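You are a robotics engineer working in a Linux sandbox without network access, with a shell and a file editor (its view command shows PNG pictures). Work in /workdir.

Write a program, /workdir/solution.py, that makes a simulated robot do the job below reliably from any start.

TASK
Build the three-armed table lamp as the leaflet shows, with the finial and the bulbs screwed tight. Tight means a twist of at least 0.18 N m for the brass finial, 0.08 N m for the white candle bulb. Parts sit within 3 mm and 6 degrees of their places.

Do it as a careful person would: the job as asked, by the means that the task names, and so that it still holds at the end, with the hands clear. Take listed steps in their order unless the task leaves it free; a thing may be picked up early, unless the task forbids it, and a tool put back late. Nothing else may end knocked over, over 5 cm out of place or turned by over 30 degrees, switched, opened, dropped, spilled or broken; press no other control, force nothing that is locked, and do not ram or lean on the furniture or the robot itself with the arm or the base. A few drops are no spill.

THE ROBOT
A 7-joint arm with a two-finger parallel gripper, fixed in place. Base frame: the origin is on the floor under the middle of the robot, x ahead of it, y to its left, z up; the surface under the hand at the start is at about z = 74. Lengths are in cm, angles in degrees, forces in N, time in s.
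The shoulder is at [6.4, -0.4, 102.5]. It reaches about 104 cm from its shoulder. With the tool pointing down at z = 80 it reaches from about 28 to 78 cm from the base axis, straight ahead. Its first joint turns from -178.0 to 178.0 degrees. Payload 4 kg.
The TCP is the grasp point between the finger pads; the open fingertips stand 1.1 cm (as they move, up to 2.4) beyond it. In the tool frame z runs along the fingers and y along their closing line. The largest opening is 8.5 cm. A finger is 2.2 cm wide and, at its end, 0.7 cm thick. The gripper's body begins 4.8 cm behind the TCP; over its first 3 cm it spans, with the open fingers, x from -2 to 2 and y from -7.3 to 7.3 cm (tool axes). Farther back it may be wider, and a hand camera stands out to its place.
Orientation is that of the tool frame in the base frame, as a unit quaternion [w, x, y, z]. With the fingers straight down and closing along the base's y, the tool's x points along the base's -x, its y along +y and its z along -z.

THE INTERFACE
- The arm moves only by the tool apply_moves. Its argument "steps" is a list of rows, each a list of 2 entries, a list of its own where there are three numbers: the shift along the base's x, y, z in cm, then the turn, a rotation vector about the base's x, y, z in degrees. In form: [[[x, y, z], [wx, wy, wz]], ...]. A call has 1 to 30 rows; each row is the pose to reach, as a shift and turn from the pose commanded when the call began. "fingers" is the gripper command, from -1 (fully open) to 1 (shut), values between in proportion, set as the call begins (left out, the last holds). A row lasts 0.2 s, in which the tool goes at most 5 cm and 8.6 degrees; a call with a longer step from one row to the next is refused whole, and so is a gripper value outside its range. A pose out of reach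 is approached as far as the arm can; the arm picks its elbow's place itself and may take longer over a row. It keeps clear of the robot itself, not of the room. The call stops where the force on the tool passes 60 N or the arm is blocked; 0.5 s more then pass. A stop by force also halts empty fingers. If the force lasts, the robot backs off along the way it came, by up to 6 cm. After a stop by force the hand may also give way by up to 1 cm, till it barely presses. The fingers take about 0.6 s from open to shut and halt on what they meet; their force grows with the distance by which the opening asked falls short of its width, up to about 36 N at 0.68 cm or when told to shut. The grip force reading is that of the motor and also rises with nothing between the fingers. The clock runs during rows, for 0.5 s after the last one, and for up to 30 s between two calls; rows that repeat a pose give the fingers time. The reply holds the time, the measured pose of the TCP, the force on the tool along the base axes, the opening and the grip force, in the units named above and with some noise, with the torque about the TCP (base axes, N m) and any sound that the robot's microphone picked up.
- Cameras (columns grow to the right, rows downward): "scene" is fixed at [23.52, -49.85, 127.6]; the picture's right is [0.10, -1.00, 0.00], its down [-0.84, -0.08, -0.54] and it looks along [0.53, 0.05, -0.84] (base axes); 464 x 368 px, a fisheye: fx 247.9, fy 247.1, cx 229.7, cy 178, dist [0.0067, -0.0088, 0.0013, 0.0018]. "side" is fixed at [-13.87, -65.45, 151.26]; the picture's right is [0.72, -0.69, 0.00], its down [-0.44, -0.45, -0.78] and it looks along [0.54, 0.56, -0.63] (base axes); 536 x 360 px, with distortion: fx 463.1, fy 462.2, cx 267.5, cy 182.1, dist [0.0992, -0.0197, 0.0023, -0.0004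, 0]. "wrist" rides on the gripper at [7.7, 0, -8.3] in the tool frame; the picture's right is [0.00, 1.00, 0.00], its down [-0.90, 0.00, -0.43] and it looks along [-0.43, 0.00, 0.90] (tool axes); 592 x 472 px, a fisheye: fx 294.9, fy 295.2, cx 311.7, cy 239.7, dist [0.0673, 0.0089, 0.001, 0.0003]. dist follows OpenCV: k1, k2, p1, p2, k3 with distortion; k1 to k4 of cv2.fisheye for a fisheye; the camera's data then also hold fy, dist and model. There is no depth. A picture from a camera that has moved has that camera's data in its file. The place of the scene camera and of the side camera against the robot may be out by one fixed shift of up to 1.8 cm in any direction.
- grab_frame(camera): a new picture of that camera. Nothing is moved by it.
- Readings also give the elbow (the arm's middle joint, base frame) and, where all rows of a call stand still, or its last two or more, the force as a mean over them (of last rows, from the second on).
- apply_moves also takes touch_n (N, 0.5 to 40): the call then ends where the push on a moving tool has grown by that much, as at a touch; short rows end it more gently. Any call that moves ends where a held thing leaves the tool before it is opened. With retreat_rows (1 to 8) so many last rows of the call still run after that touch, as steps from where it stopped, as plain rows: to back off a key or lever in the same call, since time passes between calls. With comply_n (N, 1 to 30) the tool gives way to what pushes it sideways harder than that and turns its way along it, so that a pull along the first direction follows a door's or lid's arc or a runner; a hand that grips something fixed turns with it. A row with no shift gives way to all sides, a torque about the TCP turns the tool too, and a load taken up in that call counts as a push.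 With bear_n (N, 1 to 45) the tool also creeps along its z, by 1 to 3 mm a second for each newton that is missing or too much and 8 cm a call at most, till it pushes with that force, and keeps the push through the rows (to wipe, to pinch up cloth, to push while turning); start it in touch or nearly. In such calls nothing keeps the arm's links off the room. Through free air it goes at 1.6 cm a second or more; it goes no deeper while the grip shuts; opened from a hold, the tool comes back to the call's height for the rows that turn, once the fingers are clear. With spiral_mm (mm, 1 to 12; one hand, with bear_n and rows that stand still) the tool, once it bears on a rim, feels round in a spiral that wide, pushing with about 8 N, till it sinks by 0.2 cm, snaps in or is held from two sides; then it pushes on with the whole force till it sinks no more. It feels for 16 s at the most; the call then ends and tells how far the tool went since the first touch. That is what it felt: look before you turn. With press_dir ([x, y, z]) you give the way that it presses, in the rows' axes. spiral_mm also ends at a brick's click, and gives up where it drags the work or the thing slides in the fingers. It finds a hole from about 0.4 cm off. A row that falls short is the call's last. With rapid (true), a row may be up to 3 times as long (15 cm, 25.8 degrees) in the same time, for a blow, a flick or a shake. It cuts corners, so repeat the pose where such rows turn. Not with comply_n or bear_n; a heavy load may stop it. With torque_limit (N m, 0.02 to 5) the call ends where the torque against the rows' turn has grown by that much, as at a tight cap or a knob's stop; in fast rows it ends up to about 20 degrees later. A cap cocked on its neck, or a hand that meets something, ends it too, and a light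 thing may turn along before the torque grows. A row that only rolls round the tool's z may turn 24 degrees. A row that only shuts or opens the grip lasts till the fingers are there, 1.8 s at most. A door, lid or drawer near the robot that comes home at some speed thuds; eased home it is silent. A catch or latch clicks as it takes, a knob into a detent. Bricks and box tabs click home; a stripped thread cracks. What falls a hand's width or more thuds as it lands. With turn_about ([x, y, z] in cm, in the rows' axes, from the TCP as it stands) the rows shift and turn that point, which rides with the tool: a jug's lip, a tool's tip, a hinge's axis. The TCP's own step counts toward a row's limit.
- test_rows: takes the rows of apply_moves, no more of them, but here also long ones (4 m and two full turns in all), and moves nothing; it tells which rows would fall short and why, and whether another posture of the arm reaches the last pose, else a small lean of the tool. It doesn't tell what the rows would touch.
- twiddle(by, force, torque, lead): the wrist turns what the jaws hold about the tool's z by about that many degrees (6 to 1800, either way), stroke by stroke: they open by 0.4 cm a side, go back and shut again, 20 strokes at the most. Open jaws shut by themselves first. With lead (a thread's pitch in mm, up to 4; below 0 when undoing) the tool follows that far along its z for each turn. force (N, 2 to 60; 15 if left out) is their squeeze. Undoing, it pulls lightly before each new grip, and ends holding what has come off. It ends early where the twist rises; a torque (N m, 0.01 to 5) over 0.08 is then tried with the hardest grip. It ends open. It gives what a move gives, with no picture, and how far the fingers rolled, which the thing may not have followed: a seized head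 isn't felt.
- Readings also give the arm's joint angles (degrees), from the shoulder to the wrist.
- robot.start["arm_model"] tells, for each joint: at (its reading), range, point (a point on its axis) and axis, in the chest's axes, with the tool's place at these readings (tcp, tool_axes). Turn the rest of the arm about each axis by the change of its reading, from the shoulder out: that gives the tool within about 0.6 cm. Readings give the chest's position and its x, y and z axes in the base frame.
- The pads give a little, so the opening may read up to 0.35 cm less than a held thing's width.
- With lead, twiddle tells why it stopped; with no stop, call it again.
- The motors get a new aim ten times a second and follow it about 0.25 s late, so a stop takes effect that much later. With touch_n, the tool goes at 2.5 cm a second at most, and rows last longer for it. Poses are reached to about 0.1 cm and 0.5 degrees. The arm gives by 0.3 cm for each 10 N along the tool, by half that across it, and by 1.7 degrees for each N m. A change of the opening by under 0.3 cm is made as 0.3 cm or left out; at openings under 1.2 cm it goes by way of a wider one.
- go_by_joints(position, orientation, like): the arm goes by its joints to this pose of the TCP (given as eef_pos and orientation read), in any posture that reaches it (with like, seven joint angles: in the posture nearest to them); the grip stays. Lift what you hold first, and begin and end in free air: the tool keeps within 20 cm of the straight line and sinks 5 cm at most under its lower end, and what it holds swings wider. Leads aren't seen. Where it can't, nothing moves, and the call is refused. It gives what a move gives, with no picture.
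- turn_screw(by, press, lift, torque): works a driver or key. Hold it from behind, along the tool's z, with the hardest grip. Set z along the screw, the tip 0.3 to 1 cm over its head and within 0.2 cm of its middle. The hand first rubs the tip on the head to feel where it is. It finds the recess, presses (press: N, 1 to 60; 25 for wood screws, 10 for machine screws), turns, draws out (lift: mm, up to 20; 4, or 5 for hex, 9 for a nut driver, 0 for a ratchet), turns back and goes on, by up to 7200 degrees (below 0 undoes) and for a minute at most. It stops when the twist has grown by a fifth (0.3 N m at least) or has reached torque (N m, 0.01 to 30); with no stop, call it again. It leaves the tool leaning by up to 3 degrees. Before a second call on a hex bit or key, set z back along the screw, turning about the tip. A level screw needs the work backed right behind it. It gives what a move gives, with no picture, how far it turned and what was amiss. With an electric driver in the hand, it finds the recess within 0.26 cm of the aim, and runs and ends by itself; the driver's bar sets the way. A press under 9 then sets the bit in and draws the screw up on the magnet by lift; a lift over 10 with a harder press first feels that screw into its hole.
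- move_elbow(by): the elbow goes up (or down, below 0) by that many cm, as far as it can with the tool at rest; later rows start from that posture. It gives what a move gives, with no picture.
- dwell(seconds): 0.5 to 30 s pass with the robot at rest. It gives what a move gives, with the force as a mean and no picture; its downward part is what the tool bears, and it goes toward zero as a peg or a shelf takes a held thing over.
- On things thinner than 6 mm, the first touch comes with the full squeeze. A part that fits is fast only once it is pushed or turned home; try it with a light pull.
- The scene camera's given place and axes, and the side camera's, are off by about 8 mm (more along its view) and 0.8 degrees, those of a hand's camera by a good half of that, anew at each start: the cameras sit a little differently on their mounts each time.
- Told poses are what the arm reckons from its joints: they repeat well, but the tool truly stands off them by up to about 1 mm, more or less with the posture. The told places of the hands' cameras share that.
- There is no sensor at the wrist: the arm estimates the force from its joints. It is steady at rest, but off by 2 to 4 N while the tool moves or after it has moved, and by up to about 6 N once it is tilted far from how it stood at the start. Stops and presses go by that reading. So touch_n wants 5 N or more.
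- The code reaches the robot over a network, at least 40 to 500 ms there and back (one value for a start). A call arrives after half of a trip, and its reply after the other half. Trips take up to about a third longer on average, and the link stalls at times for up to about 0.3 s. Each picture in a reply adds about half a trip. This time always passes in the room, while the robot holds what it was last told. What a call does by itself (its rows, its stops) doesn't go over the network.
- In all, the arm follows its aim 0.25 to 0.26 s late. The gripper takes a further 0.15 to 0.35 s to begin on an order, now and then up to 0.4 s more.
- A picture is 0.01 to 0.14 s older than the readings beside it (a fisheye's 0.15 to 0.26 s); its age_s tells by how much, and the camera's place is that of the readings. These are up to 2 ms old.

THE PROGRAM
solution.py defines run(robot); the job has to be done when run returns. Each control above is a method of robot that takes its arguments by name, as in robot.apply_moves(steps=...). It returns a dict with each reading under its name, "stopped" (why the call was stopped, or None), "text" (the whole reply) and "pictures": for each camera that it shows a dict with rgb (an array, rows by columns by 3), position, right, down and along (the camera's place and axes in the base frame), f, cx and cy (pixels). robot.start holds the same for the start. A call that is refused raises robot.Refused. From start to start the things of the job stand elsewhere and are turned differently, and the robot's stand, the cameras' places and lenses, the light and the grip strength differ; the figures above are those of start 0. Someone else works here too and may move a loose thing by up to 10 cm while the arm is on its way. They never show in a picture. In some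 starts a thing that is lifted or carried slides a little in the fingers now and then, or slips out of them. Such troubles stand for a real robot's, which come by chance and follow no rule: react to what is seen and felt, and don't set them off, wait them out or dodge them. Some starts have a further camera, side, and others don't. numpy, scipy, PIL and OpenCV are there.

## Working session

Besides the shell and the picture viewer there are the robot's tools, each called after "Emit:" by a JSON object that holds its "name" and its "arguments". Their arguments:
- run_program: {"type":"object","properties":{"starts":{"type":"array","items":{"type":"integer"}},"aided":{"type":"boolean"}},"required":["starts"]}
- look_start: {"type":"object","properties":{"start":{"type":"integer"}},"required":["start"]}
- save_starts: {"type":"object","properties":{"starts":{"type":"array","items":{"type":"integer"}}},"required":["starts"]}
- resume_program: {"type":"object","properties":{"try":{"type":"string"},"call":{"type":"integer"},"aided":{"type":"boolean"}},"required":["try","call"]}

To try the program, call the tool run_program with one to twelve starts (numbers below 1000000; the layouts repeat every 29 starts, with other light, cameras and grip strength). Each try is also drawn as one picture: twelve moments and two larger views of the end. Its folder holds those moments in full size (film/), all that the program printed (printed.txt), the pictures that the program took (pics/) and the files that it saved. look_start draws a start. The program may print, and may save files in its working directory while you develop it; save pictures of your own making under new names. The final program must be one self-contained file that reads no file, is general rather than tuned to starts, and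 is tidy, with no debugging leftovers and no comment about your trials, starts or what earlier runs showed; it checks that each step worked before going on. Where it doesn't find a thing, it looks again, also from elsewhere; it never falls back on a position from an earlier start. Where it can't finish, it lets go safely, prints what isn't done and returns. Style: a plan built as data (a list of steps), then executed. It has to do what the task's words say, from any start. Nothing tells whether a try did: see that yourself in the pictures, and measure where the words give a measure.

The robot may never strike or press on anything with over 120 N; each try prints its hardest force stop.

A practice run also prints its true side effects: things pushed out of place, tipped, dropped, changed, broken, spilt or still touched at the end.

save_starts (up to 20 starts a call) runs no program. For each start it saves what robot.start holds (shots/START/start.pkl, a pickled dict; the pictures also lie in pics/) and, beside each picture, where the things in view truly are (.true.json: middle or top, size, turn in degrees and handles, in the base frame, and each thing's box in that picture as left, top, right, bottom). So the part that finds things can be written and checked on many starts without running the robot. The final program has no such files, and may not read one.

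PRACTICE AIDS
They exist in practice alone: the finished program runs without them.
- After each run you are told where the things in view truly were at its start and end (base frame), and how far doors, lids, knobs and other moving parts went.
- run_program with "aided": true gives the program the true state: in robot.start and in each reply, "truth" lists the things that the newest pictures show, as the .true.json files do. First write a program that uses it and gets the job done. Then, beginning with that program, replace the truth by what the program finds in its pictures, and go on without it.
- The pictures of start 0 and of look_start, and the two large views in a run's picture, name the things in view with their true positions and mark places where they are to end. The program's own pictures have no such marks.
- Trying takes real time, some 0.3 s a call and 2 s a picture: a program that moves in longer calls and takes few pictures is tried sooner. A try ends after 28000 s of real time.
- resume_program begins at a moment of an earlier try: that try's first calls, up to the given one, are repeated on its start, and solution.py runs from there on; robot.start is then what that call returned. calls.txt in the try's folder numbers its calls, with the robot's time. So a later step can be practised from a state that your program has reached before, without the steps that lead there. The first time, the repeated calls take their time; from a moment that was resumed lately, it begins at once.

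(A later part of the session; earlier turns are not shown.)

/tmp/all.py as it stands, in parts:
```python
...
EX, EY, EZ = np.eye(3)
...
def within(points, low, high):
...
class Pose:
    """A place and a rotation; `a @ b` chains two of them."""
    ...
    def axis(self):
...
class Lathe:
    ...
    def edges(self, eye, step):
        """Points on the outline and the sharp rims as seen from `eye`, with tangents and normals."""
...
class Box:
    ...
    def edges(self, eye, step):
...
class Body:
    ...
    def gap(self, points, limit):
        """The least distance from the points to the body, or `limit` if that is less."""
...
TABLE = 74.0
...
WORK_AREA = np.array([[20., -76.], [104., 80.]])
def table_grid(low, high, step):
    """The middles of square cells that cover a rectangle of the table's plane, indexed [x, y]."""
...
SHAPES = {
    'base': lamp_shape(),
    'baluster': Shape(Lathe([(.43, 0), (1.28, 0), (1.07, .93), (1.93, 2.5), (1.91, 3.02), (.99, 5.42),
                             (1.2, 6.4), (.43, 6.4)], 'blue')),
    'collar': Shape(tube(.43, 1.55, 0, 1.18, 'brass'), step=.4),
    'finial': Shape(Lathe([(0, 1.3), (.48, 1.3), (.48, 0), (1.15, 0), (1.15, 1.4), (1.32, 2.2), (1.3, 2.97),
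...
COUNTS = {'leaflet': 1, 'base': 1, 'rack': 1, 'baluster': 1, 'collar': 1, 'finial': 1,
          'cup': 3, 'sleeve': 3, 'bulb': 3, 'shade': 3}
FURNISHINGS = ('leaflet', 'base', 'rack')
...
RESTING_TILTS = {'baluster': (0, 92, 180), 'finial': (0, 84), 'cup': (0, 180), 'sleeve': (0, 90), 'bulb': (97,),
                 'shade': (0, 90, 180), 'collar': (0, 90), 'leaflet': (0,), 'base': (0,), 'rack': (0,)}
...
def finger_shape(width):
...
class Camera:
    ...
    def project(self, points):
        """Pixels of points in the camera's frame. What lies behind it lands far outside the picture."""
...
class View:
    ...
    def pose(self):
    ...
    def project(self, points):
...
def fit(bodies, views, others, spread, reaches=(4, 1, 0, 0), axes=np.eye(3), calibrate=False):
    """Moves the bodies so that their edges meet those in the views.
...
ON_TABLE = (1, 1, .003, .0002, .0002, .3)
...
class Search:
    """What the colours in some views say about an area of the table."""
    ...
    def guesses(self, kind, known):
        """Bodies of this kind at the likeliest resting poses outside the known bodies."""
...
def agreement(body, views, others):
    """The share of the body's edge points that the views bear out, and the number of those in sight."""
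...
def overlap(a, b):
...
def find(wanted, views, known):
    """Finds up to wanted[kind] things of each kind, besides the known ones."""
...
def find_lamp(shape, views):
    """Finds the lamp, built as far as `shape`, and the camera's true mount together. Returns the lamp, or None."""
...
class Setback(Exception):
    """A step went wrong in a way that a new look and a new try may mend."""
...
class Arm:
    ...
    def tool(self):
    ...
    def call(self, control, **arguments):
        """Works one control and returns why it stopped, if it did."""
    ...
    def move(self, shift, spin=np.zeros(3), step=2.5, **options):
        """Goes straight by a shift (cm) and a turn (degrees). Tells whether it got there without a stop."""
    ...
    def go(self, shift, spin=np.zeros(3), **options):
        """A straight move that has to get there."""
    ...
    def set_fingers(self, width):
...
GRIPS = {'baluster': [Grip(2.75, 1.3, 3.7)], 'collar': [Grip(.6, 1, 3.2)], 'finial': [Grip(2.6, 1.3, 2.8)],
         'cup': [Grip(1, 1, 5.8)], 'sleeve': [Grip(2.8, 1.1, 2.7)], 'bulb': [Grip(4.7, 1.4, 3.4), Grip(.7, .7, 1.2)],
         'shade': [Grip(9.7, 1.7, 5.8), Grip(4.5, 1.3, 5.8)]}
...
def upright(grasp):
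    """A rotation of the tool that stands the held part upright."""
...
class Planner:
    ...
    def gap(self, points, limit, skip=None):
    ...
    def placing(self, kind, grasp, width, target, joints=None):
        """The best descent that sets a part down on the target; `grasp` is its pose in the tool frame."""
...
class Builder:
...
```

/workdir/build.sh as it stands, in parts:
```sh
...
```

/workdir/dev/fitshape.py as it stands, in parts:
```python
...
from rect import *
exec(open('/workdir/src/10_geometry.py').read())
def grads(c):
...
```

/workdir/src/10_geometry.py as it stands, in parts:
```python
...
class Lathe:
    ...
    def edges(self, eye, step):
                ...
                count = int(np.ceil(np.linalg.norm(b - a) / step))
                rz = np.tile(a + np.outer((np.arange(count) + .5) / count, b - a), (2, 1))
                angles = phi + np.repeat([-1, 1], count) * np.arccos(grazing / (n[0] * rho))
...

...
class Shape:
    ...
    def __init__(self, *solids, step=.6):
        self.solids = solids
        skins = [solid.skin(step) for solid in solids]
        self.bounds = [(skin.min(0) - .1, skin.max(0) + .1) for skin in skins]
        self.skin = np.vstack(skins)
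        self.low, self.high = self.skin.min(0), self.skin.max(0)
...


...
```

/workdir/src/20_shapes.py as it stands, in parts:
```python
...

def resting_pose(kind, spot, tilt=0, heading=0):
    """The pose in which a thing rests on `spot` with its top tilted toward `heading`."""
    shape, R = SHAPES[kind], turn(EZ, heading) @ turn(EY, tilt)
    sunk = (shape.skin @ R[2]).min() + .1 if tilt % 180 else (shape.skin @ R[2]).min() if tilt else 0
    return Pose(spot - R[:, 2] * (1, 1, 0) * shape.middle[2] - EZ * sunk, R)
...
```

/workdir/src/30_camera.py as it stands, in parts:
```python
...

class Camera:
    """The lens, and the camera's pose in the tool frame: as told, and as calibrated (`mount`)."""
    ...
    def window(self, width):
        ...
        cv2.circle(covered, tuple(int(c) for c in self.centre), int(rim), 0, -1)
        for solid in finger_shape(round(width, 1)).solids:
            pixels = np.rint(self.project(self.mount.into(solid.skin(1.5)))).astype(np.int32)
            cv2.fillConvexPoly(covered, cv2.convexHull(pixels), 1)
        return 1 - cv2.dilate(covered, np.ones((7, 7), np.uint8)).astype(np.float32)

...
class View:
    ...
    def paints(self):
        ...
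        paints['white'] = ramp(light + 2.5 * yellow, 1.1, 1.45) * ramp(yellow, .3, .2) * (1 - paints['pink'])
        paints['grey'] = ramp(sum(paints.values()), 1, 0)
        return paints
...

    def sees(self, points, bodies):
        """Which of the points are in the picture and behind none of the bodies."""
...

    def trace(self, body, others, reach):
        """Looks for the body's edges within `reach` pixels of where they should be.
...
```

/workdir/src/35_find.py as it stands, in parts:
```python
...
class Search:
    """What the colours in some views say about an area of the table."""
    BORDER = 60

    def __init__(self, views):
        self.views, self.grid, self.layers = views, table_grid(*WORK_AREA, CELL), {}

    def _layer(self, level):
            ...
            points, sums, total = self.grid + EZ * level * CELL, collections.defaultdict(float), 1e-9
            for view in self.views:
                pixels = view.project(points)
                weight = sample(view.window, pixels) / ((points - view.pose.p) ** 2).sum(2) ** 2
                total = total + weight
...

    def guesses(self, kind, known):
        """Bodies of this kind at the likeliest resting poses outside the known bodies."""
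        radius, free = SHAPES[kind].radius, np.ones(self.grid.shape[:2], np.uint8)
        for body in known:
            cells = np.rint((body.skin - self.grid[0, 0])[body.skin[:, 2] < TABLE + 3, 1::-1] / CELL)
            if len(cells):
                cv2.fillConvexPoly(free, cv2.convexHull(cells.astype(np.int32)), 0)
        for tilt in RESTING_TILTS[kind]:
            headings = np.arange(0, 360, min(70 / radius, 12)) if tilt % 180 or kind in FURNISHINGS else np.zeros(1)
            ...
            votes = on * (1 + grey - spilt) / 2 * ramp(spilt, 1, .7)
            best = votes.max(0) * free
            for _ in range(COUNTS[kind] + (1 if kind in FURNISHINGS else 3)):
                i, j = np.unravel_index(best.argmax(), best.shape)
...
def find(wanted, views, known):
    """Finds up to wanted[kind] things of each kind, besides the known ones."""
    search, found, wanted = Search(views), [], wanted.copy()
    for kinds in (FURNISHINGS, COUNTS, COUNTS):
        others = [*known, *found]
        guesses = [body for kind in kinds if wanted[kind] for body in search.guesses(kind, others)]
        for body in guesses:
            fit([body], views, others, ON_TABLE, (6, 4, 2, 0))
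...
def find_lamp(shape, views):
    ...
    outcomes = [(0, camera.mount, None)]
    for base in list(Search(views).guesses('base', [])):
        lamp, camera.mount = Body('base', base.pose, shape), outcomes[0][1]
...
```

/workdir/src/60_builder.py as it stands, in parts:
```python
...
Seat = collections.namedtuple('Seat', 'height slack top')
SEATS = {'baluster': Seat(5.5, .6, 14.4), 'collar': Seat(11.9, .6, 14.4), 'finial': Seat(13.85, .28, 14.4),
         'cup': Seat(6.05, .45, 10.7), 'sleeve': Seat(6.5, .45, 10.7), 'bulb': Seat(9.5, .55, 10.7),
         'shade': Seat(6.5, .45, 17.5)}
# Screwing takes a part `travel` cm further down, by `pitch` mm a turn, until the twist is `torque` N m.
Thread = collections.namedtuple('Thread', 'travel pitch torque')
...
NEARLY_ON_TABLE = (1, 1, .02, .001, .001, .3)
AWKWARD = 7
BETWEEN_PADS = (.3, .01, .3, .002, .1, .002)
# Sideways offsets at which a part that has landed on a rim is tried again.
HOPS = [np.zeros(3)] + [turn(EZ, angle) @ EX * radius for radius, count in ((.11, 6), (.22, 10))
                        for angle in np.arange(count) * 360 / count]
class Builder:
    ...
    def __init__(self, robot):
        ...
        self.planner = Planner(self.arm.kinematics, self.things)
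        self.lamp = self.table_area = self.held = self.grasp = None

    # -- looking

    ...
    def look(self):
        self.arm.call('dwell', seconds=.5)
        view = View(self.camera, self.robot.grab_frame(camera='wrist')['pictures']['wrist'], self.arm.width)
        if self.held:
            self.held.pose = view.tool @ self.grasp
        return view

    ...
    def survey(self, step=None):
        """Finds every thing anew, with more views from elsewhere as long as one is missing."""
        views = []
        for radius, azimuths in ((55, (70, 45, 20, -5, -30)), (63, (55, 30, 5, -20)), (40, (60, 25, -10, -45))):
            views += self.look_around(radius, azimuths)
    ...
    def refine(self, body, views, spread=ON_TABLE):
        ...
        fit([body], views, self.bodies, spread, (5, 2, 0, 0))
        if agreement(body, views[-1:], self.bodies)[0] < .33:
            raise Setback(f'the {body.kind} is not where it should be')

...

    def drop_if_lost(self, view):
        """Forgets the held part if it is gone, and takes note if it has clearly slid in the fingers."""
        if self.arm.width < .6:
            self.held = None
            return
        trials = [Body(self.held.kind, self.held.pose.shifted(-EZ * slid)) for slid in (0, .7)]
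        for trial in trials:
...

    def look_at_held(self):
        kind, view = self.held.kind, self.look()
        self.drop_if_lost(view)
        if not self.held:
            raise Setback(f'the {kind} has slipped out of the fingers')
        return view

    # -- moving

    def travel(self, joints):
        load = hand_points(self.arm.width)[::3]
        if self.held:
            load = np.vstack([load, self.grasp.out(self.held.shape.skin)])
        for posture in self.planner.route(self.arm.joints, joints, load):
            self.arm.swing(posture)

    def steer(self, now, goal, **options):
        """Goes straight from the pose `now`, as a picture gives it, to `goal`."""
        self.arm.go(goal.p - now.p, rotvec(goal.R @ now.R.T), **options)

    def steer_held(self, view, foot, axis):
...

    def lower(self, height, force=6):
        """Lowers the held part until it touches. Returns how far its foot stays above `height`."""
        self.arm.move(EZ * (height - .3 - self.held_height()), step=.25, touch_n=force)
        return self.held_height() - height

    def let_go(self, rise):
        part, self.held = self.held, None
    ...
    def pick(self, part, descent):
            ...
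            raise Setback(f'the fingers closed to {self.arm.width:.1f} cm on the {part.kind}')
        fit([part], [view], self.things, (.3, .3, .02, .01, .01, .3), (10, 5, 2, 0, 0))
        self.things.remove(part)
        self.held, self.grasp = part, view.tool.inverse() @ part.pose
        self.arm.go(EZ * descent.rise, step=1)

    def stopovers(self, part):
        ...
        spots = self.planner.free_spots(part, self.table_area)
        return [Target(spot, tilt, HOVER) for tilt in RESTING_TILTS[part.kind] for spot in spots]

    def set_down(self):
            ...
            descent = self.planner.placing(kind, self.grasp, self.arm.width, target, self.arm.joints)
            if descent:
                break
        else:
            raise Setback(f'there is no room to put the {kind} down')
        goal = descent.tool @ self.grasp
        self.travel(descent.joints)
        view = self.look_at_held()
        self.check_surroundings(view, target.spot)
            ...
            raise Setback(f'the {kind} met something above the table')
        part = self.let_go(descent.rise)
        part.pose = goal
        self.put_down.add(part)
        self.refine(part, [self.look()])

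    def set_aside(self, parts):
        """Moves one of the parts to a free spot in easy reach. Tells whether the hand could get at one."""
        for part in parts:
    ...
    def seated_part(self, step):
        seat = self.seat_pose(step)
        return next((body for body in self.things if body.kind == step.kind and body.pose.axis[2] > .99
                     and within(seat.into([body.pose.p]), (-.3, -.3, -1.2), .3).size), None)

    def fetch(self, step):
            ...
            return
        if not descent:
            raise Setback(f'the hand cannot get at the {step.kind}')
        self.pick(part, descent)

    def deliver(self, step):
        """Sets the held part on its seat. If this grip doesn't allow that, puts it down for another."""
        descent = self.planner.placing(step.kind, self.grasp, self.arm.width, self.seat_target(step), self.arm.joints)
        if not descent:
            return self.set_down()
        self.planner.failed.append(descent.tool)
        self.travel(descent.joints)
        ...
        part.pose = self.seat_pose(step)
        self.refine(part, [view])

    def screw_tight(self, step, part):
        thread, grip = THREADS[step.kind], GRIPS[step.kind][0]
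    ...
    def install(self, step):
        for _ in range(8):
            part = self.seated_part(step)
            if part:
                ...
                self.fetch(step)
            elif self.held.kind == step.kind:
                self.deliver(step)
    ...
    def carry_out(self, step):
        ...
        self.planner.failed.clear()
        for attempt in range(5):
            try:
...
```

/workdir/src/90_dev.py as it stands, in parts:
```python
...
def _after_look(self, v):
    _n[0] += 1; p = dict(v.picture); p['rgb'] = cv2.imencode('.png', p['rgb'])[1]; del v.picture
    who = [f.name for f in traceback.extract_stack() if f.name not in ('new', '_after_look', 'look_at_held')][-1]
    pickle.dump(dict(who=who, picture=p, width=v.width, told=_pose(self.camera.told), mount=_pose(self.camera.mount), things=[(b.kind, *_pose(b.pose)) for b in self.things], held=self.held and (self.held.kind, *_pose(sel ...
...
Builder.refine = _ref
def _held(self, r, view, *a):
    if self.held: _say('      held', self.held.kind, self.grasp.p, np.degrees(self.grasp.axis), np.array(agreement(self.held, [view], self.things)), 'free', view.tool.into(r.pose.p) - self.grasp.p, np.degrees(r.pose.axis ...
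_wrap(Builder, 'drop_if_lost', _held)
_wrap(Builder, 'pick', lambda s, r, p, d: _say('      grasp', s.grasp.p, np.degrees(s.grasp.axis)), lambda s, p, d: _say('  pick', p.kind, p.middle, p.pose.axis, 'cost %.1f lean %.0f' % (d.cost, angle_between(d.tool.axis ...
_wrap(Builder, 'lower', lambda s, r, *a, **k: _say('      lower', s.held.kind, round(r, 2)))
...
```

View /workdir/v/s.png

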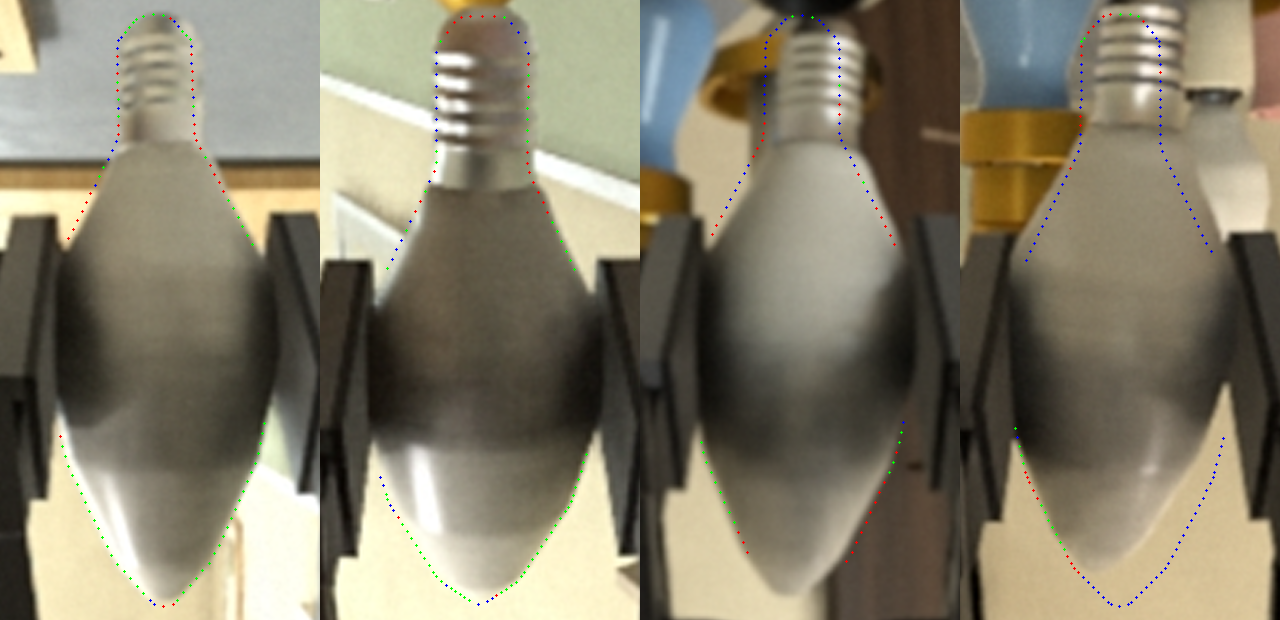

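```bash
cd /workdir && python3 - <<'E'
f='src/20_shapes.py'
s=open(f).read()
s=s.replace("sunk = (shape.skin @ R[2]).min() + .1 if tilt % 180 else (shape.skin @ R[2]).min() if tilt else 0","sunk = (shape.skin @ R[2]).min() + FLATS.get(kind, 0) if tilt else 0")
s=s.replace("""

def resting_pose""","""
# How much lower than its round outline a thing lies.
FLATS = {'bulb': .1}


def resting_pose""")
open(f,'w').write(s)
E
cat > /tmp/t.py <<'E'
import sys; sys.path.insert(0,'/workdir/dev')
from lib import *
L=readlog('014_start17'); v,B,h=restore(L[168]); cam=v.camera
V=[restore(L[i],cam)[0] for i in range(159,169)]
B=[b for b in B if b.kind!='bulb']; print([(b.kind,b.middle) for b in B])
G=list(Search(V).guesses('bulb',B))
for b in G:
    p=b.middle; fit([b],V,B,ON_TABLE,(6,4,2,0)); print(p,b.middle,b.pose.axis,agreement(b,V,B),[o.kind for o in B if overlap(b,o)])
ims=[]
for v in V:
    c=v.project(np.array([52.4,9.9,75.6])); ims.append(cv2.resize(cv2.getRectSubPix(np.ascontiguousarray(v.rgb[...,::-1]),(170,170),tuple(c)),(255,255)))
cv2.imwrite('v/s.png',sheet(ims,5))
E
timeout 200 python3 /tmp/t.py
```

```text
[('base', array([65.27, -2.9 , 83.09])), ('rack', array([ 69.04, -29.04,  75.05])), ('leaflet', array([97.55,  5.67, 86.95])), ('shade', array([56.51, 11.69, 78.9 ])), ('shade', array([47.93,  5.91, 78.9 ])), ('shade', array([59.61, 22.27, 78.9 ]))]
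[98.75 67.75 75.68] [98.24 69.93 75.68] [ 0.94  0.32 -0.12] (np.float64(0.21222523932925708), 30) []
[98.75 67.75 75.68] [98.77 67.83 75.68] [-0.99 -0.08 -0.12] (np.float64(0.09712434794365082), 40) []
[89.75 23.75 75.68] [91.04 23.28 75.68] [-0.16 -0.98 -0.12] (np.float64(0.35855387182365495), 128) ['leaflet']
[89.75 23.75 75.68] [91.32 23.36 75.68] [-0.17  0.98 -0.12] (np.float64(0.47318732056572066), 97) ['leaflet']
[85.75 -9.25 75.68] [87.19 -9.46 75.68] [ 0.3  -0.94 -0.12] (np.float64(0.34885731183191326), 116) ['leaflet']
[85.75 -9.25 75.68] [85.91 -9.38 75.68] [ 0.12  0.99 -0.12] (np.float64(0.20575021788589745), 202) []
[95.75 68.75 75.68] [95.93 69.81 75.68] [ 0.99 -0.03 -0.12] (np.float64(0.1620003215969312), 36) []
[95.75 68.75 75.68] [95.74 68.7  75.68] [-0.98  0.15 -0.12] (np.float64(0.08820657772994199), 34) []
[ 85.75 -12.25  75.68] [ 86.48 -12.37  75.68] [ 0.86 -0.5  -0.12] (np.float64(0.21597438503283478), 146) ['leaflet']
[ 85.75 -12.25  75.68] [ 86.32 -12.45  75.68] [-0.78  0.62 -0.12] (np.float64(0.13650676086441213), 157) ['leaflet']
[103.25 -70.25  75.68] [103.54 -70.49  75.68] [-0.91 -0.38 -0.12] (np.float64(0.2184259860292469), 34) []
[103.25 -70.25  75.68] [103.01 -70.82  75.68] [ 0.97  0.23 -0.12] (np.float64(0.10892619288732469), 30) []
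```

View /workdir/v/s.png

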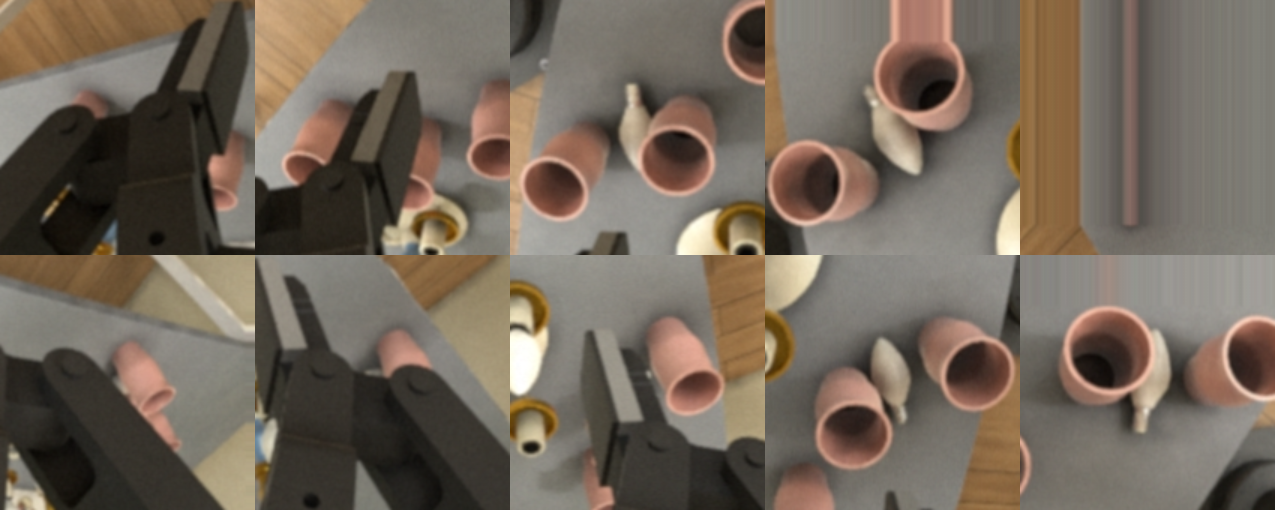

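```bash
cd /workdir && python3 - <<'E'
def edit(f,*pairs):
    s=open(f).read()
    for a,b in pairs:
        assert a in s,(f,a); s=s.replace(a,b,1)
    open(f,'w').write(s)
edit('src/30_camera.py',
("""        for solid in finger_shape(round(width, 1)).solids:
            pixels = np.rint(self.project(self.mount.into(solid.skin(1.5)))).astype(np.int32)
            cv2.fillConvexPoly(covered, cv2.convexHull(pixels), 1)
""","""        for solid in finger_shape(round(width, 1)).solids:
            fill_hull(covered, self.project(self.mount.into(solid.skin(1.5))), 1)
"""),
("class Camera:","""def fill_hull(image, pixels, value):
    if len(pixels):
        cv2.fillConvexPoly(image, cv2.convexHull(np.rint(pixels).astype(np.int32)), value)


class Camera:"""),
("    def sees(self","""    def window_past(self, bodies):
        \"\"\"The pixels that neither the hand nor any of the bodies covers.\"\"\"
        window = self.window.copy()
        for body in bodies:
            for skin in body.shape.skins:
                points = self.pose.into(body.pose.out(skin))
                fill_hull(window, self.camera.project(points[points[:, 2] > 0]), 0)
        return window

    def sees(self"""))
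edit('src/10_geometry.py',("""        skins = [solid.skin(step) for solid in solids]
        self.bounds = [(skin.min(0) - .1, skin.max(0) + .1) for skin in skins]
        self.skin = np.vstack(skins)""","""        self.skins = [solid.skin(step) for solid in solids]
        self.bounds = [(skin.min(0) - .1, skin.max(0) + .1) for skin in self.skins]
        self.skin = np.vstack(self.skins)"""))
edit('src/35_find.py',
('''    """What the colours in some views say about an area of the table."""''','''    """What the colours in some views say about the table, apart from the known bodies."""'''),
("""    def __init__(self, views):
        self.views, self.grid, self.layers = views, table_grid(*WORK_AREA, CELL), {}
""","""    def __init__(self, views, known):
        self.views = [(view, view.window_past(known)) for view in views]
        self.grid, self.layers = table_grid(*WORK_AREA, CELL), {}
        self.free = np.ones(self.grid.shape[:2], np.uint8)
        for body in known:
            fill_hull(self.free, (body.skin - self.grid[0, 0])[body.skin[:, 2] < TABLE + .9, 1::-1] / CELL, 0)
"""),
("for view in self.views:","for view, window in self.views:"),("sample(view.window, pixels) /","sample(window, pixels) /"),
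("""    def guesses(self, kind, known):
        \"\"\"Bodies of this kind at the likeliest resting poses outside the known bodies.\"\"\"
        radius, free = SHAPES[kind].radius, np.ones(self.grid.shape[:2], np.uint8)
        for body in known:
            cells = np.rint((body.skin - self.grid[0, 0])[body.skin[:, 2] < TABLE + 3, 1::-1] / CELL)
            if len(cells):
                cv2.fillConvexPoly(free, cv2.convexHull(cells.astype(np.int32)), 0)
""","""    def guesses(self, kind, count):
        \"\"\"Bodies of this kind at the `count` likeliest spots for each way of resting.\"\"\"
        radius = SHAPES[kind].radius
"""),
("votes.max(0) * free","votes.max(0) * self.free"),
("range(COUNTS[kind] + (1 if kind in FURNISHINGS else 3))","range(count)"),
("""    search, found, wanted = Search(views), [], wanted.copy()
    for kinds in (FURNISHINGS, COUNTS, COUNTS):
        others = [*known, *found]
        guesses = [body for kind in kinds if wanted[kind] for body in search.guesses(kind, others)]
""","""    found, wanted = [], wanted.copy()
    for kinds, spare in ((FURNISHINGS, 1), (COUNTS, 3), (COUNTS, 10)):
        others = [*known, *found]
        search = Search(views, others)
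        guesses = [body for kind in kinds if wanted[kind] for body in search.guesses(kind, wanted[kind] + spare)]
"""),
("Search(views).guesses('base', [])","Search(views, []).guesses('base', 2)"))
E
sed -i 's/Search(V).guesses(.bulb.,B)/Search(V,B).guesses("bulb",4)/' /tmp/t.py; timeout 200 python3 /tmp/t.py
cat > dev/t8.py <<'E'
import sys; sys.path.insert(0,'/workdir/dev')
from lib import *
R=collections.defaultdict(list)
for run in sorted(glob.glob(f'/workdir/runs/{sys.argv[1]}')):
    run=run.split('/')[-1]; L=readlog(run)
    for i in range(len(L)-4):
        if [e['who'] for e in L[i:i+5]]==['pick']*3+['deliver']*2:
            kind=L[i+3]['held'][0]
            vs=[restore(L[j]) for j in range(i,i+5)]
            v,B,h=vs[2]; b=min([x for x in B if x.kind==kind],key=lambda x:np.linalg.norm(x.middle-v.tool.p))
            if b.pose.p[2]>80: continue
            if kind in THREADS: b.pose=resting_pose(kind,np.r_[b.middle[:2],TABLE],RESTING_TILTS[kind][-1],bearing(b.pose.axis))
            fit([b],[vs[0][0],vs[1][0]],B,ON_TABLE); g=v.tool.inverse()@b.pose; g.p[1]-=g.out(EZ*GRIPS[kind][0].height)[1]
            if kind not in THREADS:
                b.pose=v.tool@g; fit([b],[v],B,(.3,.3,.003,.001,.001,.3),(4,2,0,0)); g=v.tool.inverse()@b.pose
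            for j in (3,4):
                v,B,_=vs[j]; s=Body(kind,v.tool@g); T=[Body(kind,s.pose.shifted(-EZ*d)) for d in (0,.5,-.5)]
                for t in T: fit([t],[v],B,(.3,.05,.3,.05,.05,.05),(10,5,2,0,0),v.tool.R)
                t=max(T,key=lambda t:evidence(t,[v],B)); tr=v.trace(s,B,0)
                d=t.pose.out(s.pose.into(tr.points))-tr.points; m=np.percentile(abs((d*unit(tr.pull)).sum(1)),90)
                R[kind].append((m,agreement(s,[v],B)[0],agreement(t,[v],B)[0]))
                if m>.09: print(run[9:],i+j,kind,np.array(R[kind][-1]),v.tool.into(t.middle)-v.tool.into(s.middle),round(angle_between(t.pose.axis,s.pose.axis)),flush=True)
for k,r in R.items(): print(k,np.percentile(r,[5,50,95],axis=0).T.ravel())
E
timeout 500 python3 dev/t8.py '014*'
```

```text
[('base', array([65.27, -2.9 , 83.09])), ('rack', array([ 69.04, -29.04,  75.05])), ('leaflet', array([97.55,  5.67, 86.95])), ('shade', array([56.51, 11.69, 78.9 ])), ('shade', array([47.93,  5.91, 78.9 ])), ('shade', array([59.61, 22.27, 78.9 ]))]
[98.75 67.75 75.68] [98.24 69.93 75.68] [ 0.94  0.32 -0.12] (np.float64(0.21222523932925708), 30) []
[98.75 67.75 75.68] [98.77 67.83 75.68] [-0.99 -0.08 -0.12] (np.float64(0.09712434794365082), 40) []
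[95.75 68.75 75.68] [95.93 69.81 75.68] [ 0.99 -0.03 -0.12] (np.float64(0.1620003215969312), 36) []
[95.75 68.75 75.68] [95.74 68.7  75.68] [-0.98  0.15 -0.12] (np.float64(0.08820657772994199), 34) []
[103.25 -70.25  75.68] [103.54 -70.49  75.68] [-0.91 -0.38 -0.12] (np.float64(0.2184259860292469), 34) []
[103.25 -70.25  75.68] [103.01 -70.82  75.68] [ 0.97  0.23 -0.12] (np.float64(0.10892619288732469), 30) []
[ 99.75 -70.25  75.68] [100.22 -69.88  75.68] [-0.96 -0.23 -0.12] (np.float64(0.14192687971417214), 34) []
[ 99.75 -70.25  75.68] [100.22 -70.65  75.68] [ 0.97  0.19 -0.12] (np.float64(0.10849227190741946), 30) []
1 74 bulb [0.09 0.51 0.78] [-0.04  0.01  0.08] 3
1 75 bulb [0.1  0.44 0.7 ] [-0.02  0.01  0.08] 2
12 28 finial [0.11 0.26 0.74] [ 0.09  0.05 -0.29] 2
12 29 finial [0.12 0.28 0.78] [ 0.41  0.05 -0.62] 2
12 116 shade [0.16 0.81 0.89] [ 0.06 -0.03  0.05] 1
12 117 shade [0.14 0.79 0.91] [ 0.05 -0.02  0.05] 1
17 37 cup [0.31 0.17 0.86] [-0.12  0.01 -0.3 ] 0
17 38 cup [0.3  0.19 0.84] [-0.14  0.01 -0.28] 0
17 98 bulb [0.15 0.32 0.79] [0.05 0.02 0.02] 3
17 99 bulb [0.15 0.33 0.78] [0.01 0.03 0.06] 3
17 122 bulb [0.12 0.32 0.64] [-0.21 -0.01  0.25] 5
17 123 bulb [0.11 0.34 0.65] [-0.12  0.    0.06] 4
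2 13 baluster [0.13 0.56 0.87] [-0.21 -0.03  0.12] 0
2 14 baluster [0.12 0.6  0.9 ] [-0.21 -0.02  0.11] 0
2 26 finial [0.11 0.52 0.81] [ 0.2   0.11 -0.19] 1
2 27 finial [0.12 0.55 0.71] [ 0.27  0.1  -0.28] 1
2 68 sleeve [0.22 0.26 0.7 ] [-0.05  0.01 -0.26] 1
2 69 sleeve [0.22 0.26 0.75] [-0.05  0.   -0.27] 0
2 75 bulb [0.11 0.19 0.88] [0.02 0.13 0.01] 1
2 76 bulb [0.11 0.21 0.88] [-0.    0.11  0.05] 1
2 104 bulb [0.16 0.19 0.89] [0.05 0.1  0.01] 4
2 105 bulb [0.16 0.13 0.85] [0.06 0.09 0.01] 4
2 118 bulb [0.33 0.16 0.8 ] [-0.11  0.07  0.24] 5
2 119 bulb [0.44 0.11 0.61] [0.43 0.05 0.28] 5
2 133 bulb [0.13 0.44 0.67] [-0.04  0.09  0.06] 1
2 134 bulb [0.13 0.41 0.69] [-0.05  0.09  0.04] 1
20 126 shade [0.1  0.71 0.83] [-0.02 -0.03 -0.04] 1
20 127 shade [0.1  0.72 0.86] [-0.04 -0.02 -0.03] 1
3 38 finial [0.14 0.24 0.71] [ 0.15  0.06 -0.28] 1
3 39 finial [0.14 0.3  0.82] [ 0.2   0.06 -0.35] 1
3 54 cup [0.57 0.1  0.88] [-0.31 -0.   -0.5 ] 0
3 55 cup [0.57 0.12 0.89] [-0.31  0.   -0.49] 0
3 86 bulb [0.13 0.47 0.62] [-0.13  0.03  0.08] 2
3 87 bulb [0.12 0.45 0.64] [-0.17  0.05  0.17] 2
3 101 bulb [0.17 0.37 0.76] [-0.06  0.03  0.09] 3
3 102 bulb [0.17 0.31 0.64] [-0.01  0.03  0.07] 3
4 148 bulb [0.12 0.46 0.61] [ 0.08 -0.01  0.1 ] 1
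4 149 bulb [0.12 0.47 0.66] [-0.01 -0.    0.19] 1
4 162 bulb [0.11 0.44 0.64] [-0.03  0.05  0.17] 1
5 74 cup [0.22 0.31 0.76] [-0.05  0.01  0.35] 1
5 75 cup [0.22 0.32 0.74] [-0.06  0.01  0.35] 1
5 94 sleeve [0.1  0.25 0.74] [-0.16  0.    0.1 ] 1
5 95 sleeve [0.1  0.23 0.7 ] [-0.17  0.01  0.11] 1
5 100 bulb [0.27 0.15 0.79] [-0.05  0.06  0.09] 3
5 101 bulb [0.28 0.18 0.73] [-0.06  0.07  0.09] 4
5 115 bulb [0.13 0.34 0.91] [0.06 0.09 0.09] 1
5 116 bulb [0.11 0.35 0.9 ] [-0.    0.1   0.09] 0
5 124 bulb [0.13 0.2  0.94] [0.   0.09 0.14] 1
5 125 bulb [0.1  0.27 0.9 ] [-0.03  0.11  0.08] 0
5 139 shade [0.2  0.54 0.79] [ 0.2   0.09 -0.17] 1
5 140 shade [0.19 0.51 0.78] [ 0.19  0.09 -0.17] 1
5 147 shade [0.09 0.43 0.72] [-0.03 -0.01  0.07] 1
7 76 sleeve [0.18 0.17 0.71] [-0.07 -0.   -0.18] 0
7 77 sleeve [0.22 0.21 0.65] [ 0.01  0.01 -0.33] 1
9 30 finial [0.14 0.26 0.92] [ 0.19  0.03 -0.03] 3
9 31 finial [0.14 0.26 0.86] [ 0.19  0.02 -0.03] 3
baluster [0.01 0.03 0.12 0.59 0.77 0.85 0.74 0.84 0.91]
collar [0.02 0.04 0.09 0.41 0.79 0.95 0.72 0.92 1.  ]
finial [0.06 0.07 0.14 0.25 0.53 0.73 0.71 0.82 0.92]
cup [0.01 0.02 0.3  0.19 0.8  0.88 0.76 0.86 0.89]
sleeve [0.01 0.02 0.18 0.25 0.69 0.78 0.64 0.71 0.81]
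bulb [0.05 0.08 0.25 0.17 0.44 0.63 0.61 0.75 0.94]
shade [0.01 0.04 0.15 0.48 0.76 0.85 0.7  0.82 0.88]
```

```bash
cd /workdir && cat > /tmp/t.py <<'E'
import sys; sys.path.insert(0,'/workdir/dev')
from lib import *
L=readlog('014_start17'); v,B,h=restore(L[168]); cam=v.camera
V=[restore(L[i],cam)[0] for i in (161,162,167,168)]
ims=[]
for v in V:
    c=v.project(np.array([52.4,9.9,75.6])); print(sample(v.colour,c[None,None]), v.rgb[int(c[1]),int(c[0])]); ims+=[v.rgb[...,::-1],paintim(v)]
cv2.imwrite('v/s.png',sheet(ims,4,.55))
E
timeout 200 python3 /tmp/t.py
```

```text
[[[1.48 1.33 1.19]]] [189 169 141]
[[[1.22 1.08 0.96]]] [184 163 139]
[[[1.31 1.18 1.08]]] [160 142 120]
[[[1.47 1.3  1.2 ]]] [194 164 141]
```

View /workdir/v/s.png

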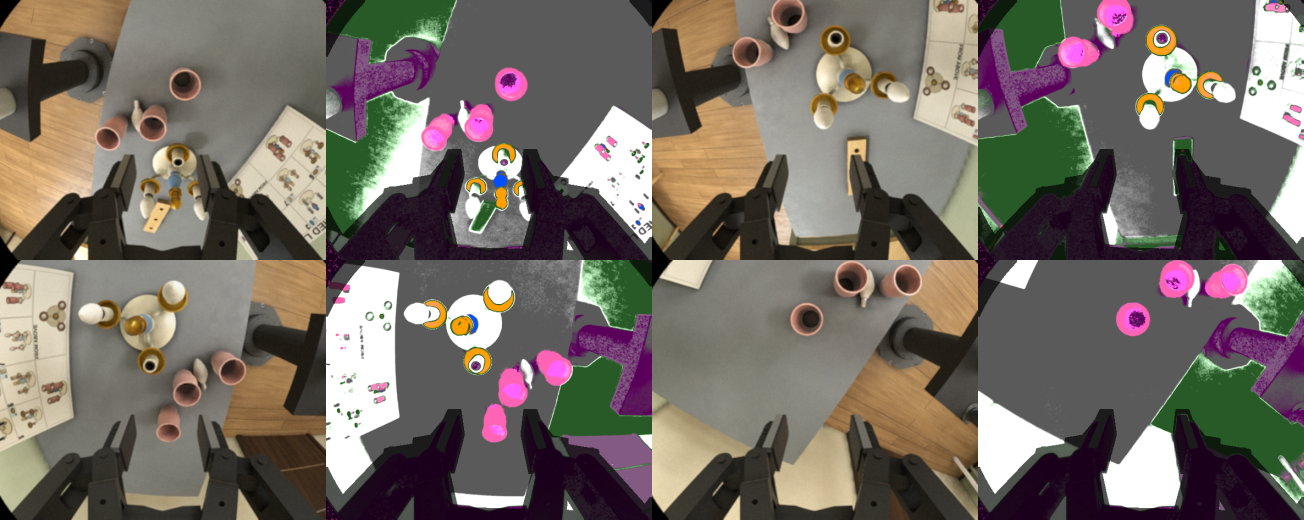

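```bash
cd /workdir && cat > dev/ed.py <<'E'
def edit(f,*pairs):
    f='/workdir/src/'+f; s=open(f).read()
    for p in pairs:
        if len(p)==2:
            assert p[0] in s,(f,p[0]); s=s.replace(p[0],p[1],1)
        else:
            a=s.index(p[0]); b=s.index(p[1],a); s=s[:a]+p[2]+s[b:]
    open(f,'w').write(s)
E
cd dev && python3 - <<'E'
from ed import edit
edit('30_camera.py',("paints['grey'] = ramp(sum(paints.values()), 1, 0)","paints['grey'] = ramp(sum(paints.values()) - paints['black'], 1, 0)"),
("    def trace(self",'''    def shift_seen(self, body, pose):
        """How far, in cm, the body's edges would seem to move if it went to this pose."""
        points, tangents, _ = body.edges(self.pose.p, .2)
        across = unit(np.cross(tangents, points - self.pose.p))
        return np.percentile(abs(((pose.out(body.pose.into(points)) - points) * across).sum(1)), 90)

    def trace(self'''))
edit('35_find.py',("self.free = np.ones(self.grid.shape[:2], np.uint8)","self.free = np.uint8(np.linalg.norm(self.grid[..., :2], axis=2) < WORK_AREA[1, 0])"))
edit('60_builder.py',
("SEATS = {","# Screwing takes","""SEATS = {'baluster': Seat(5.55, .5, 14.4), 'collar': Seat(11.9, .5, 14.4), 'finial': Seat(13.85, .28, 14.4),
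         'cup': Seat(6.05, .35, 10.7), 'sleeve': Seat(6.52, .35, 10.7), 'bulb': Seat(9.5, .4, 10.7),
         'shade': Seat(6.48, .35, 17.5)}
"""),
("BETWEEN_PADS = (.3, .01, .3, .002, .1, .002)","BETWEEN_PADS = (.3, .05, .3, .05, .05, .05)\nON_SEAT = (.2, .2, .01, .05, .05, .05)"),
("        self.lamp = self.table_area = self.held = self.grasp = None\n","        self.lamp = self.table_area = self.held = self.grasp = None\n        self.grip_is_sure = True\n"),
("""        views = []
        for radius, azimuths""","""        if not self.held:
            self.arm.set_fingers(8.5)
        views = []
        for radius, azimuths"""),
("""            if self.held:
                self.drop_if_lost(views[-1])
""",""),
("""        if agreement(body, views[-1:], self.bodies)[0] < .33:
""","""        share, count = agreement(body, views[-1:], self.bodies)
        if count and share < .38:
"""),
("    def drop_if_lost","    # -- moving",'''    def look_at_held(self):
        """Takes a picture, and takes note if the held part has slid in the fingers."""
        view, held = self.look(), self.held
        trials = [Body(held.kind, held.pose.shifted(EZ * slid)) for slid in (0, -.5, .5)]
        for trial in trials:
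            fit([trial], [view], self.things, BETWEEN_PADS, (10, 5, 2, 0, 0), view.tool.R)
        best = max(trials, key=lambda trial: evidence(trial, [view], self.things))
        before, after = (agreement(body, [view], self.things)[0] for body in (held, best))
        # One picture tells too little about how far off a rounded part is.
        rounded = held.kind in THREADS
        if after > max(PRESENT, before + .15) and view.shift_seen(held, best.pose) > (.17 if rounded else .07):
            held.pose, self.grasp = best.pose, view.tool.inverse() @ best.pose
            self.grip_is_sure &= not rounded
        return view

    def check_held(self):
        if self.held and self.arm.width < .6:
            raise Setback(f'the {self.held.kind} has slipped out of the fingers')

'''),
("""        self.arm.call('dwell', seconds=.5)
""","""        self.arm.call('dwell', seconds=.5)
        self.check_held()
"""),
("""    def lower(self, height, force=6):""","    def let_go",'''    def lower(self, height, force=6):
        """Lowers the held part until it touches. Returns how far its foot then is above `height`."""
        self.arm.move(EZ * (height - .7 - self.held_height()), step=.25, touch_n=force)
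        return self.held_height() - height

'''),
("""        if self.arm.width < .6:
            self.held = None
        if not self.held:
""","""        self.arm.call('dwell', seconds=1.5)
        if self.arm.width < .6:
            self.held = None
        if not self.held:
"""),
("""        fit([part], [view], self.things, (.3, .3, .02, .01, .01, .3), (10, 5, 2, 0, 0))
        self.things.remove(part)
        self.held, self.grasp = part, view.tool.inverse() @ part.pose
""","""        pinched = part.pose.out(EZ * part.pose.into(view.tool.p))
        part.pose = part.pose.shifted(-view.tool.R @ (EY * view.tool.into(pinched)))
        if part.kind not in THREADS:
            fit([part], [view], self.things, ON_TABLE, (4, 2, 0, 0))
        self.things.remove(part)
        self.held, self.grasp, self.grip_is_sure = part, view.tool.inverse() @ part.pose, True
"""),
("        part.pose = goal\n        self.put_down.add(part)\n        self.refine(part, [self.look()])\n",
 "        part.pose = goal\n        self.put_down.add(part)\n        view = self.look()\n        fit([part], [view], self.things, ON_TABLE, (14, 6))\n        self.refine(part, [view])\n"),
("for tilt in RESTING_TILTS[part.kind] for spot in spots]","for tilt in STOPOVER_TILTS[part.kind] for spot in spots]"),
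("AWKWARD = 7\n","AWKWARD = 7\n# The tilts at which a part is put down, the best first. A cup that is let go on its edge tips upright.\nSTOPOVER_TILTS = {**RESTING_TILTS, 'cup': (0, 50, 70, 180)}\n"),
("""body.pose.axis[2] > .99
                     and within(seat.into([body.pose.p]), (-.3, -.3, -1.2), .3).size), None)""","""body.pose.axis[2] > .96
                     and within(seat.into([body.pose.p]), (-.8, -.8, -1.3), (.8, .8, .4)).size), None)"""),
("""        if not descent:
            raise Setback(f'the hand cannot get at the {step.kind}')
        self.pick(part, descent)
""","""        if descent:
            return self.pick(part, descent)
        neighbours = {body: body.gap(parts[0].skin, 8) for body in self.things
                      if body.kind in SEATS and body not in parts}
        if not self.set_aside([body for body in sorted(neighbours, key=neighbours.get) if neighbours[body] < 8]):
            raise Setback(f'the hand cannot get at the {step.kind}')
"""),
("    def deliver(self","    def screw_tight",'''    def line_up(self, step):
        """Steers the held part until its foot is just over the peg."""
        views = []
        for _ in range(3):
            views.append(self.look_at_held())
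            self.refine_lamp(views[:1] + views[1:][-1:])
            foot = self.lamp.pose.out(step.peg + EZ * (SEATS[step.kind].top + .7))
            if not self.grip_is_sure or np.linalg.norm((foot - self.held.pose.p) * (1, 1, .2)) < .045:
                break
            self.steer_held(views[-1], foot, EZ)

    def feel_for_seat(self, step):
        """Lowers the held part, here and there around the peg, until it rests on its seat. Tells whether it does."""
        middle, height, slack = self.arm.tool.p, self.seat_pose(step).p[2], SEATS[step.kind].slack
        for hop in HOPS:
            if hop.any():
                self.arm.go(EZ * .3)
                self.arm.go((middle + hop - self.arm.tool.p) * (1, 1, 0))
            if self.lower(height) < slack or self.lower(height, 9) < slack:
                return self.held_height() > height - slack
        return False

    def deliver(self, step):
        """Sets the held part on its seat. If this grip doesn't allow that, marks it for another."""
        descent = self.planner.placing(step.kind, self.grasp, self.arm.width, self.seat_target(step), self.arm.joints)
        if descent:
            self.planner.failed.append(descent.tool)
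            self.travel(descent.joints)
            self.line_up(step)
        if not (descent and self.grip_is_sure and self.feel_for_seat(step)):
            self.grip_is_sure = False
            return self.arm.go(EZ * max(0, descent.tool.p[2] + descent.rise - self.arm.tool.p[2] if descent else 0), step=.5)
        part = self.let_go(descent.rise)
        view = self.look()
        self.refine_lamp([view])
        self.confirm_seated(step, part, view)

    def confirm_seated(self, step, part, view):
        part.pose = self.seat_pose(step)
        self.refine(part, [view], ON_SEAT)
        part.pose = self.seat_pose(step)

'''),
("""        self.refine(part, [view])
        self.steer(view.tool, Pose(self.seat_pose""","""        self.confirm_seated(step, part, view)
        self.steer(view.tool, Pose(self.seat_pose"""),
("elif self.held.kind == step.kind:","elif self.held.kind == step.kind and self.grip_is_sure:"),
("for _ in range(8):\n            part = self.seated","for _ in range(16):\n            part = self.seated"),
("for attempt in range(5):","for attempt in range(8):"),
)
edit('60_builder.py',("""        if descent:
            self.planner.failed.append(descent.tool)
            self.travel""","        part = self.let_go","""        if not descent:
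            return self.set_down()
        self.planner.failed.append(descent.tool)
        self.travel(descent.joints)
        above = self.arm.tool.p
        self.line_up(step)
        if not (self.grip_is_sure and self.feel_for_seat(step)):
            self.grip_is_sure = False
            return self.arm.go(EZ * (above - self.arm.tool.p), step=.5)
"""),("marks it for another","it is to be taken afresh"))
edit('90_dev.py',("def _held(","_wrap(Builder, 'pick'","""def _held(self, view):
    _say('      held', self.held.kind, self.grasp.p, np.degrees(self.grasp.axis), round(agreement(self.held, [view], self.things)[0], 2), '' if self.grip_is_sure else 'UNSURE')
_wrap(Builder, 'look_at_held', _held)
"""),("('new', '_after_look', 'look_at_held')","('new', '_after_look', 'look_at_held', 'line_up')"))
E
cd ..; ./build.sh; cat dev/t3.py
```

```text
1473 solution.py
import sys; sys.path.insert(0,'/workdir/dev')
from lib import *
for s in map(int,sys.argv[1:]):
    st,cam,V,T=load11(s); V=V[:10]; t=time.time()
    ref=pickle.load(open('dev/cal11.pkl','rb'))[s]
    B=[calibrate_on_base(cam,V)]
    print(s,'mount err',cam.mount.p-ref[0],round(time.time()-t,1),end='')
    B+=find(V,B)
    miss=[t for t in T if not any(b.kind==kind_of(t) and np.linalg.norm(b.middle-t['centre'])<(.4 if b.kind!='base' else 3.2) and abs(angle_between(b.pose.axis,EZ)-t['tilt'])<8 for b in B)]
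    print('  ',' '.join(f'{b.kind[:2]}{agreement(b,V,B)[0]*100:.0f}' for b in B),round(time.time()-t,1))
    if miss: print('   MISS',[(t['name'],t['centre']) for t in miss],[(b.kind,b.middle,b.pose.axis) for b in B if b.kind in [kind_of(t) for t in miss]])
    pickle.dump((cam.mount.p,cam.mount.R,[(b.kind,b.pose.p,b.pose.R) for b in B]),open(f'dev/world{s}.pkl','wb'))
```

```bash
cd /workdir && cat > dev/t3.py <<'E'
import sys; sys.path.insert(0,'/workdir/dev')
from lib import *
for s in map(int,sys.argv[1:]):
    st,cam,V,T=load11(s); V=V[:10]; t=time.time()
    B=[find_lamp(SHAPES['base'],V)]
    B+=find(collections.Counter(COUNTS)-collections.Counter(['base']),V,B)
    miss=[t for t in T if not any(b.kind==kind_of(t) and np.linalg.norm(b.middle-t['centre'])<(.4 if b.kind!='base' else 3.2) and abs(angle_between(b.pose.axis,EZ)-t['tilt'])<8 for b in B)]
    print(s,len(B),min((round(agreement(b,V,B)[0],2),b.kind) for b in B),round(time.time()-t,1),flush=True)
    if miss: print('   MISS',[(t['name'],t['centre']) for t in miss],[(b.kind,b.middle,b.pose.axis) for b in B if b.kind in [kind_of(t) for t in miss]])
    pickle.dump((cam.mount.p,cam.mount.R,[(b.kind,b.pose.p,b.pose.R) for b in B]),open(f'dev/world{s}.pkl','wb'))
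E
cat > /tmp/t.py <<'E'
import sys; sys.path.insert(0,'/workdir/dev')
from lib import *
L=readlog('014_start17'); v,B,h=restore(L[168]); cam=v.camera
V=[restore(L[i],cam)[0] for i in range(159,169)]
B=[b for b in B if b.kind!='bulb']
print([(b.middle,agreement(b,V,B)) for b in find(collections.Counter(['bulb']),V,B)])
E
(timeout 400 python3 dev/t3.py 0 1 2 3 4 5 > /tmp/a.txt 2>&1 & timeout 400 python3 dev/t3.py 6 7 8 9 10 11 > /tmp/b.txt 2>&1; wait; cat /tmp/a.txt /tmp/b.txt); timeout 100 python3 /tmp/t.py
```

```text
0 17 (np.float64(0.68), 'cup') 35.4
   MISS [('brass finial', [33.7, -28.4, 75.4])] []
1 18 (np.float64(0.62), 'finial') 37.6
2 18 (np.float64(0.57), 'finial') 27.9
3 18 (np.float64(0.61), 'leaflet') 38.7
4 18 (np.float64(0.66), 'finial') 32.1
5 18 (np.float64(0.56), 'sleeve') 37.4
6 18 (np.float64(0.71), 'leaflet') 26.8
7 18 (np.float64(0.57), 'finial') 30.0
8 18 (np.float64(0.76), 'cup') 32.3
9 18 (np.float64(0.65), 'finial') 29.9
10 18 (np.float64(0.67), 'sleeve') 37.8
11 18 (np.float64(0.64), 'sleeve') 26.4
[(array([52.4 ,  9.76, 75.68]), (np.float64(0.7760873389678212), 169))]
```

```bash
cd /workdir && cat > /tmp/t.py <<'E'
import sys; sys.path.insert(0,'/workdir/dev')
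from lib import *
st,cam,V,T,B=loadw(0); V=V[:10]
for b in Search(V,B).guesses('finial',2):
    p=b.middle; a=b.pose.axis; fit([b],V,B,ON_TABLE,(6,4,2,0)); print(p,a,b.middle,b.pose.axis,np.array(agreement(b,V,B)))
del V
ims=[]
for run,ii in (('1',(25,27)),('5',(37,39)),('12',(26,28)),('17',(27,29)),('20',(26,28))):
    L=readlog('014_start'+run)
    for i in ii:
        v,B,h=restore(L[i]); b=h or [b for b in B if b.kind=='finial'][0]; fit([b],[v],B,BETWEEN_PADS if h else ON_TABLE); ims.append(crop(v,b,B,260))
cv2.imwrite('v/s.png',sheet(ims,5))
E
timeout 100 python3 /tmp/t.py
```

```text
[ 34.26 -28.25  76.14] [0. 0. 1.] [ 34.05 -28.    76.14] [ 0. -0.  1.] [  0.26 127.  ]
[ 32.76 -30.25  76.14] [0. 0. 1.] [ 33.14 -29.35  76.14] [0. 0. 1.] [  0.18 136.  ]
[ 33.75 -28.75  75.36] [ 0.1  -0.99  0.1 ] [ 33.6  -28.61  75.36] [-0.11 -0.99  0.1 ] [  0.35 156.  ]
[ 33.75 -28.75  75.36] [-0.1   0.99  0.1 ] [ 33.96 -28.34  75.36] [-0.03  0.99  0.1 ] [  0.33 145.  ]
[ 35.75 -27.25  75.36] [-0.67 -0.74  0.1 ] [ 35.22 -28.24  75.36] [-0.54 -0.83  0.1 ] [  0.23 157.  ]
[ 35.75 -27.25  75.36] [0.67 0.74 0.1 ] [ 35.34 -27.98  75.36] [0.66 0.75 0.1 ] [  0.32 153.  ]
```

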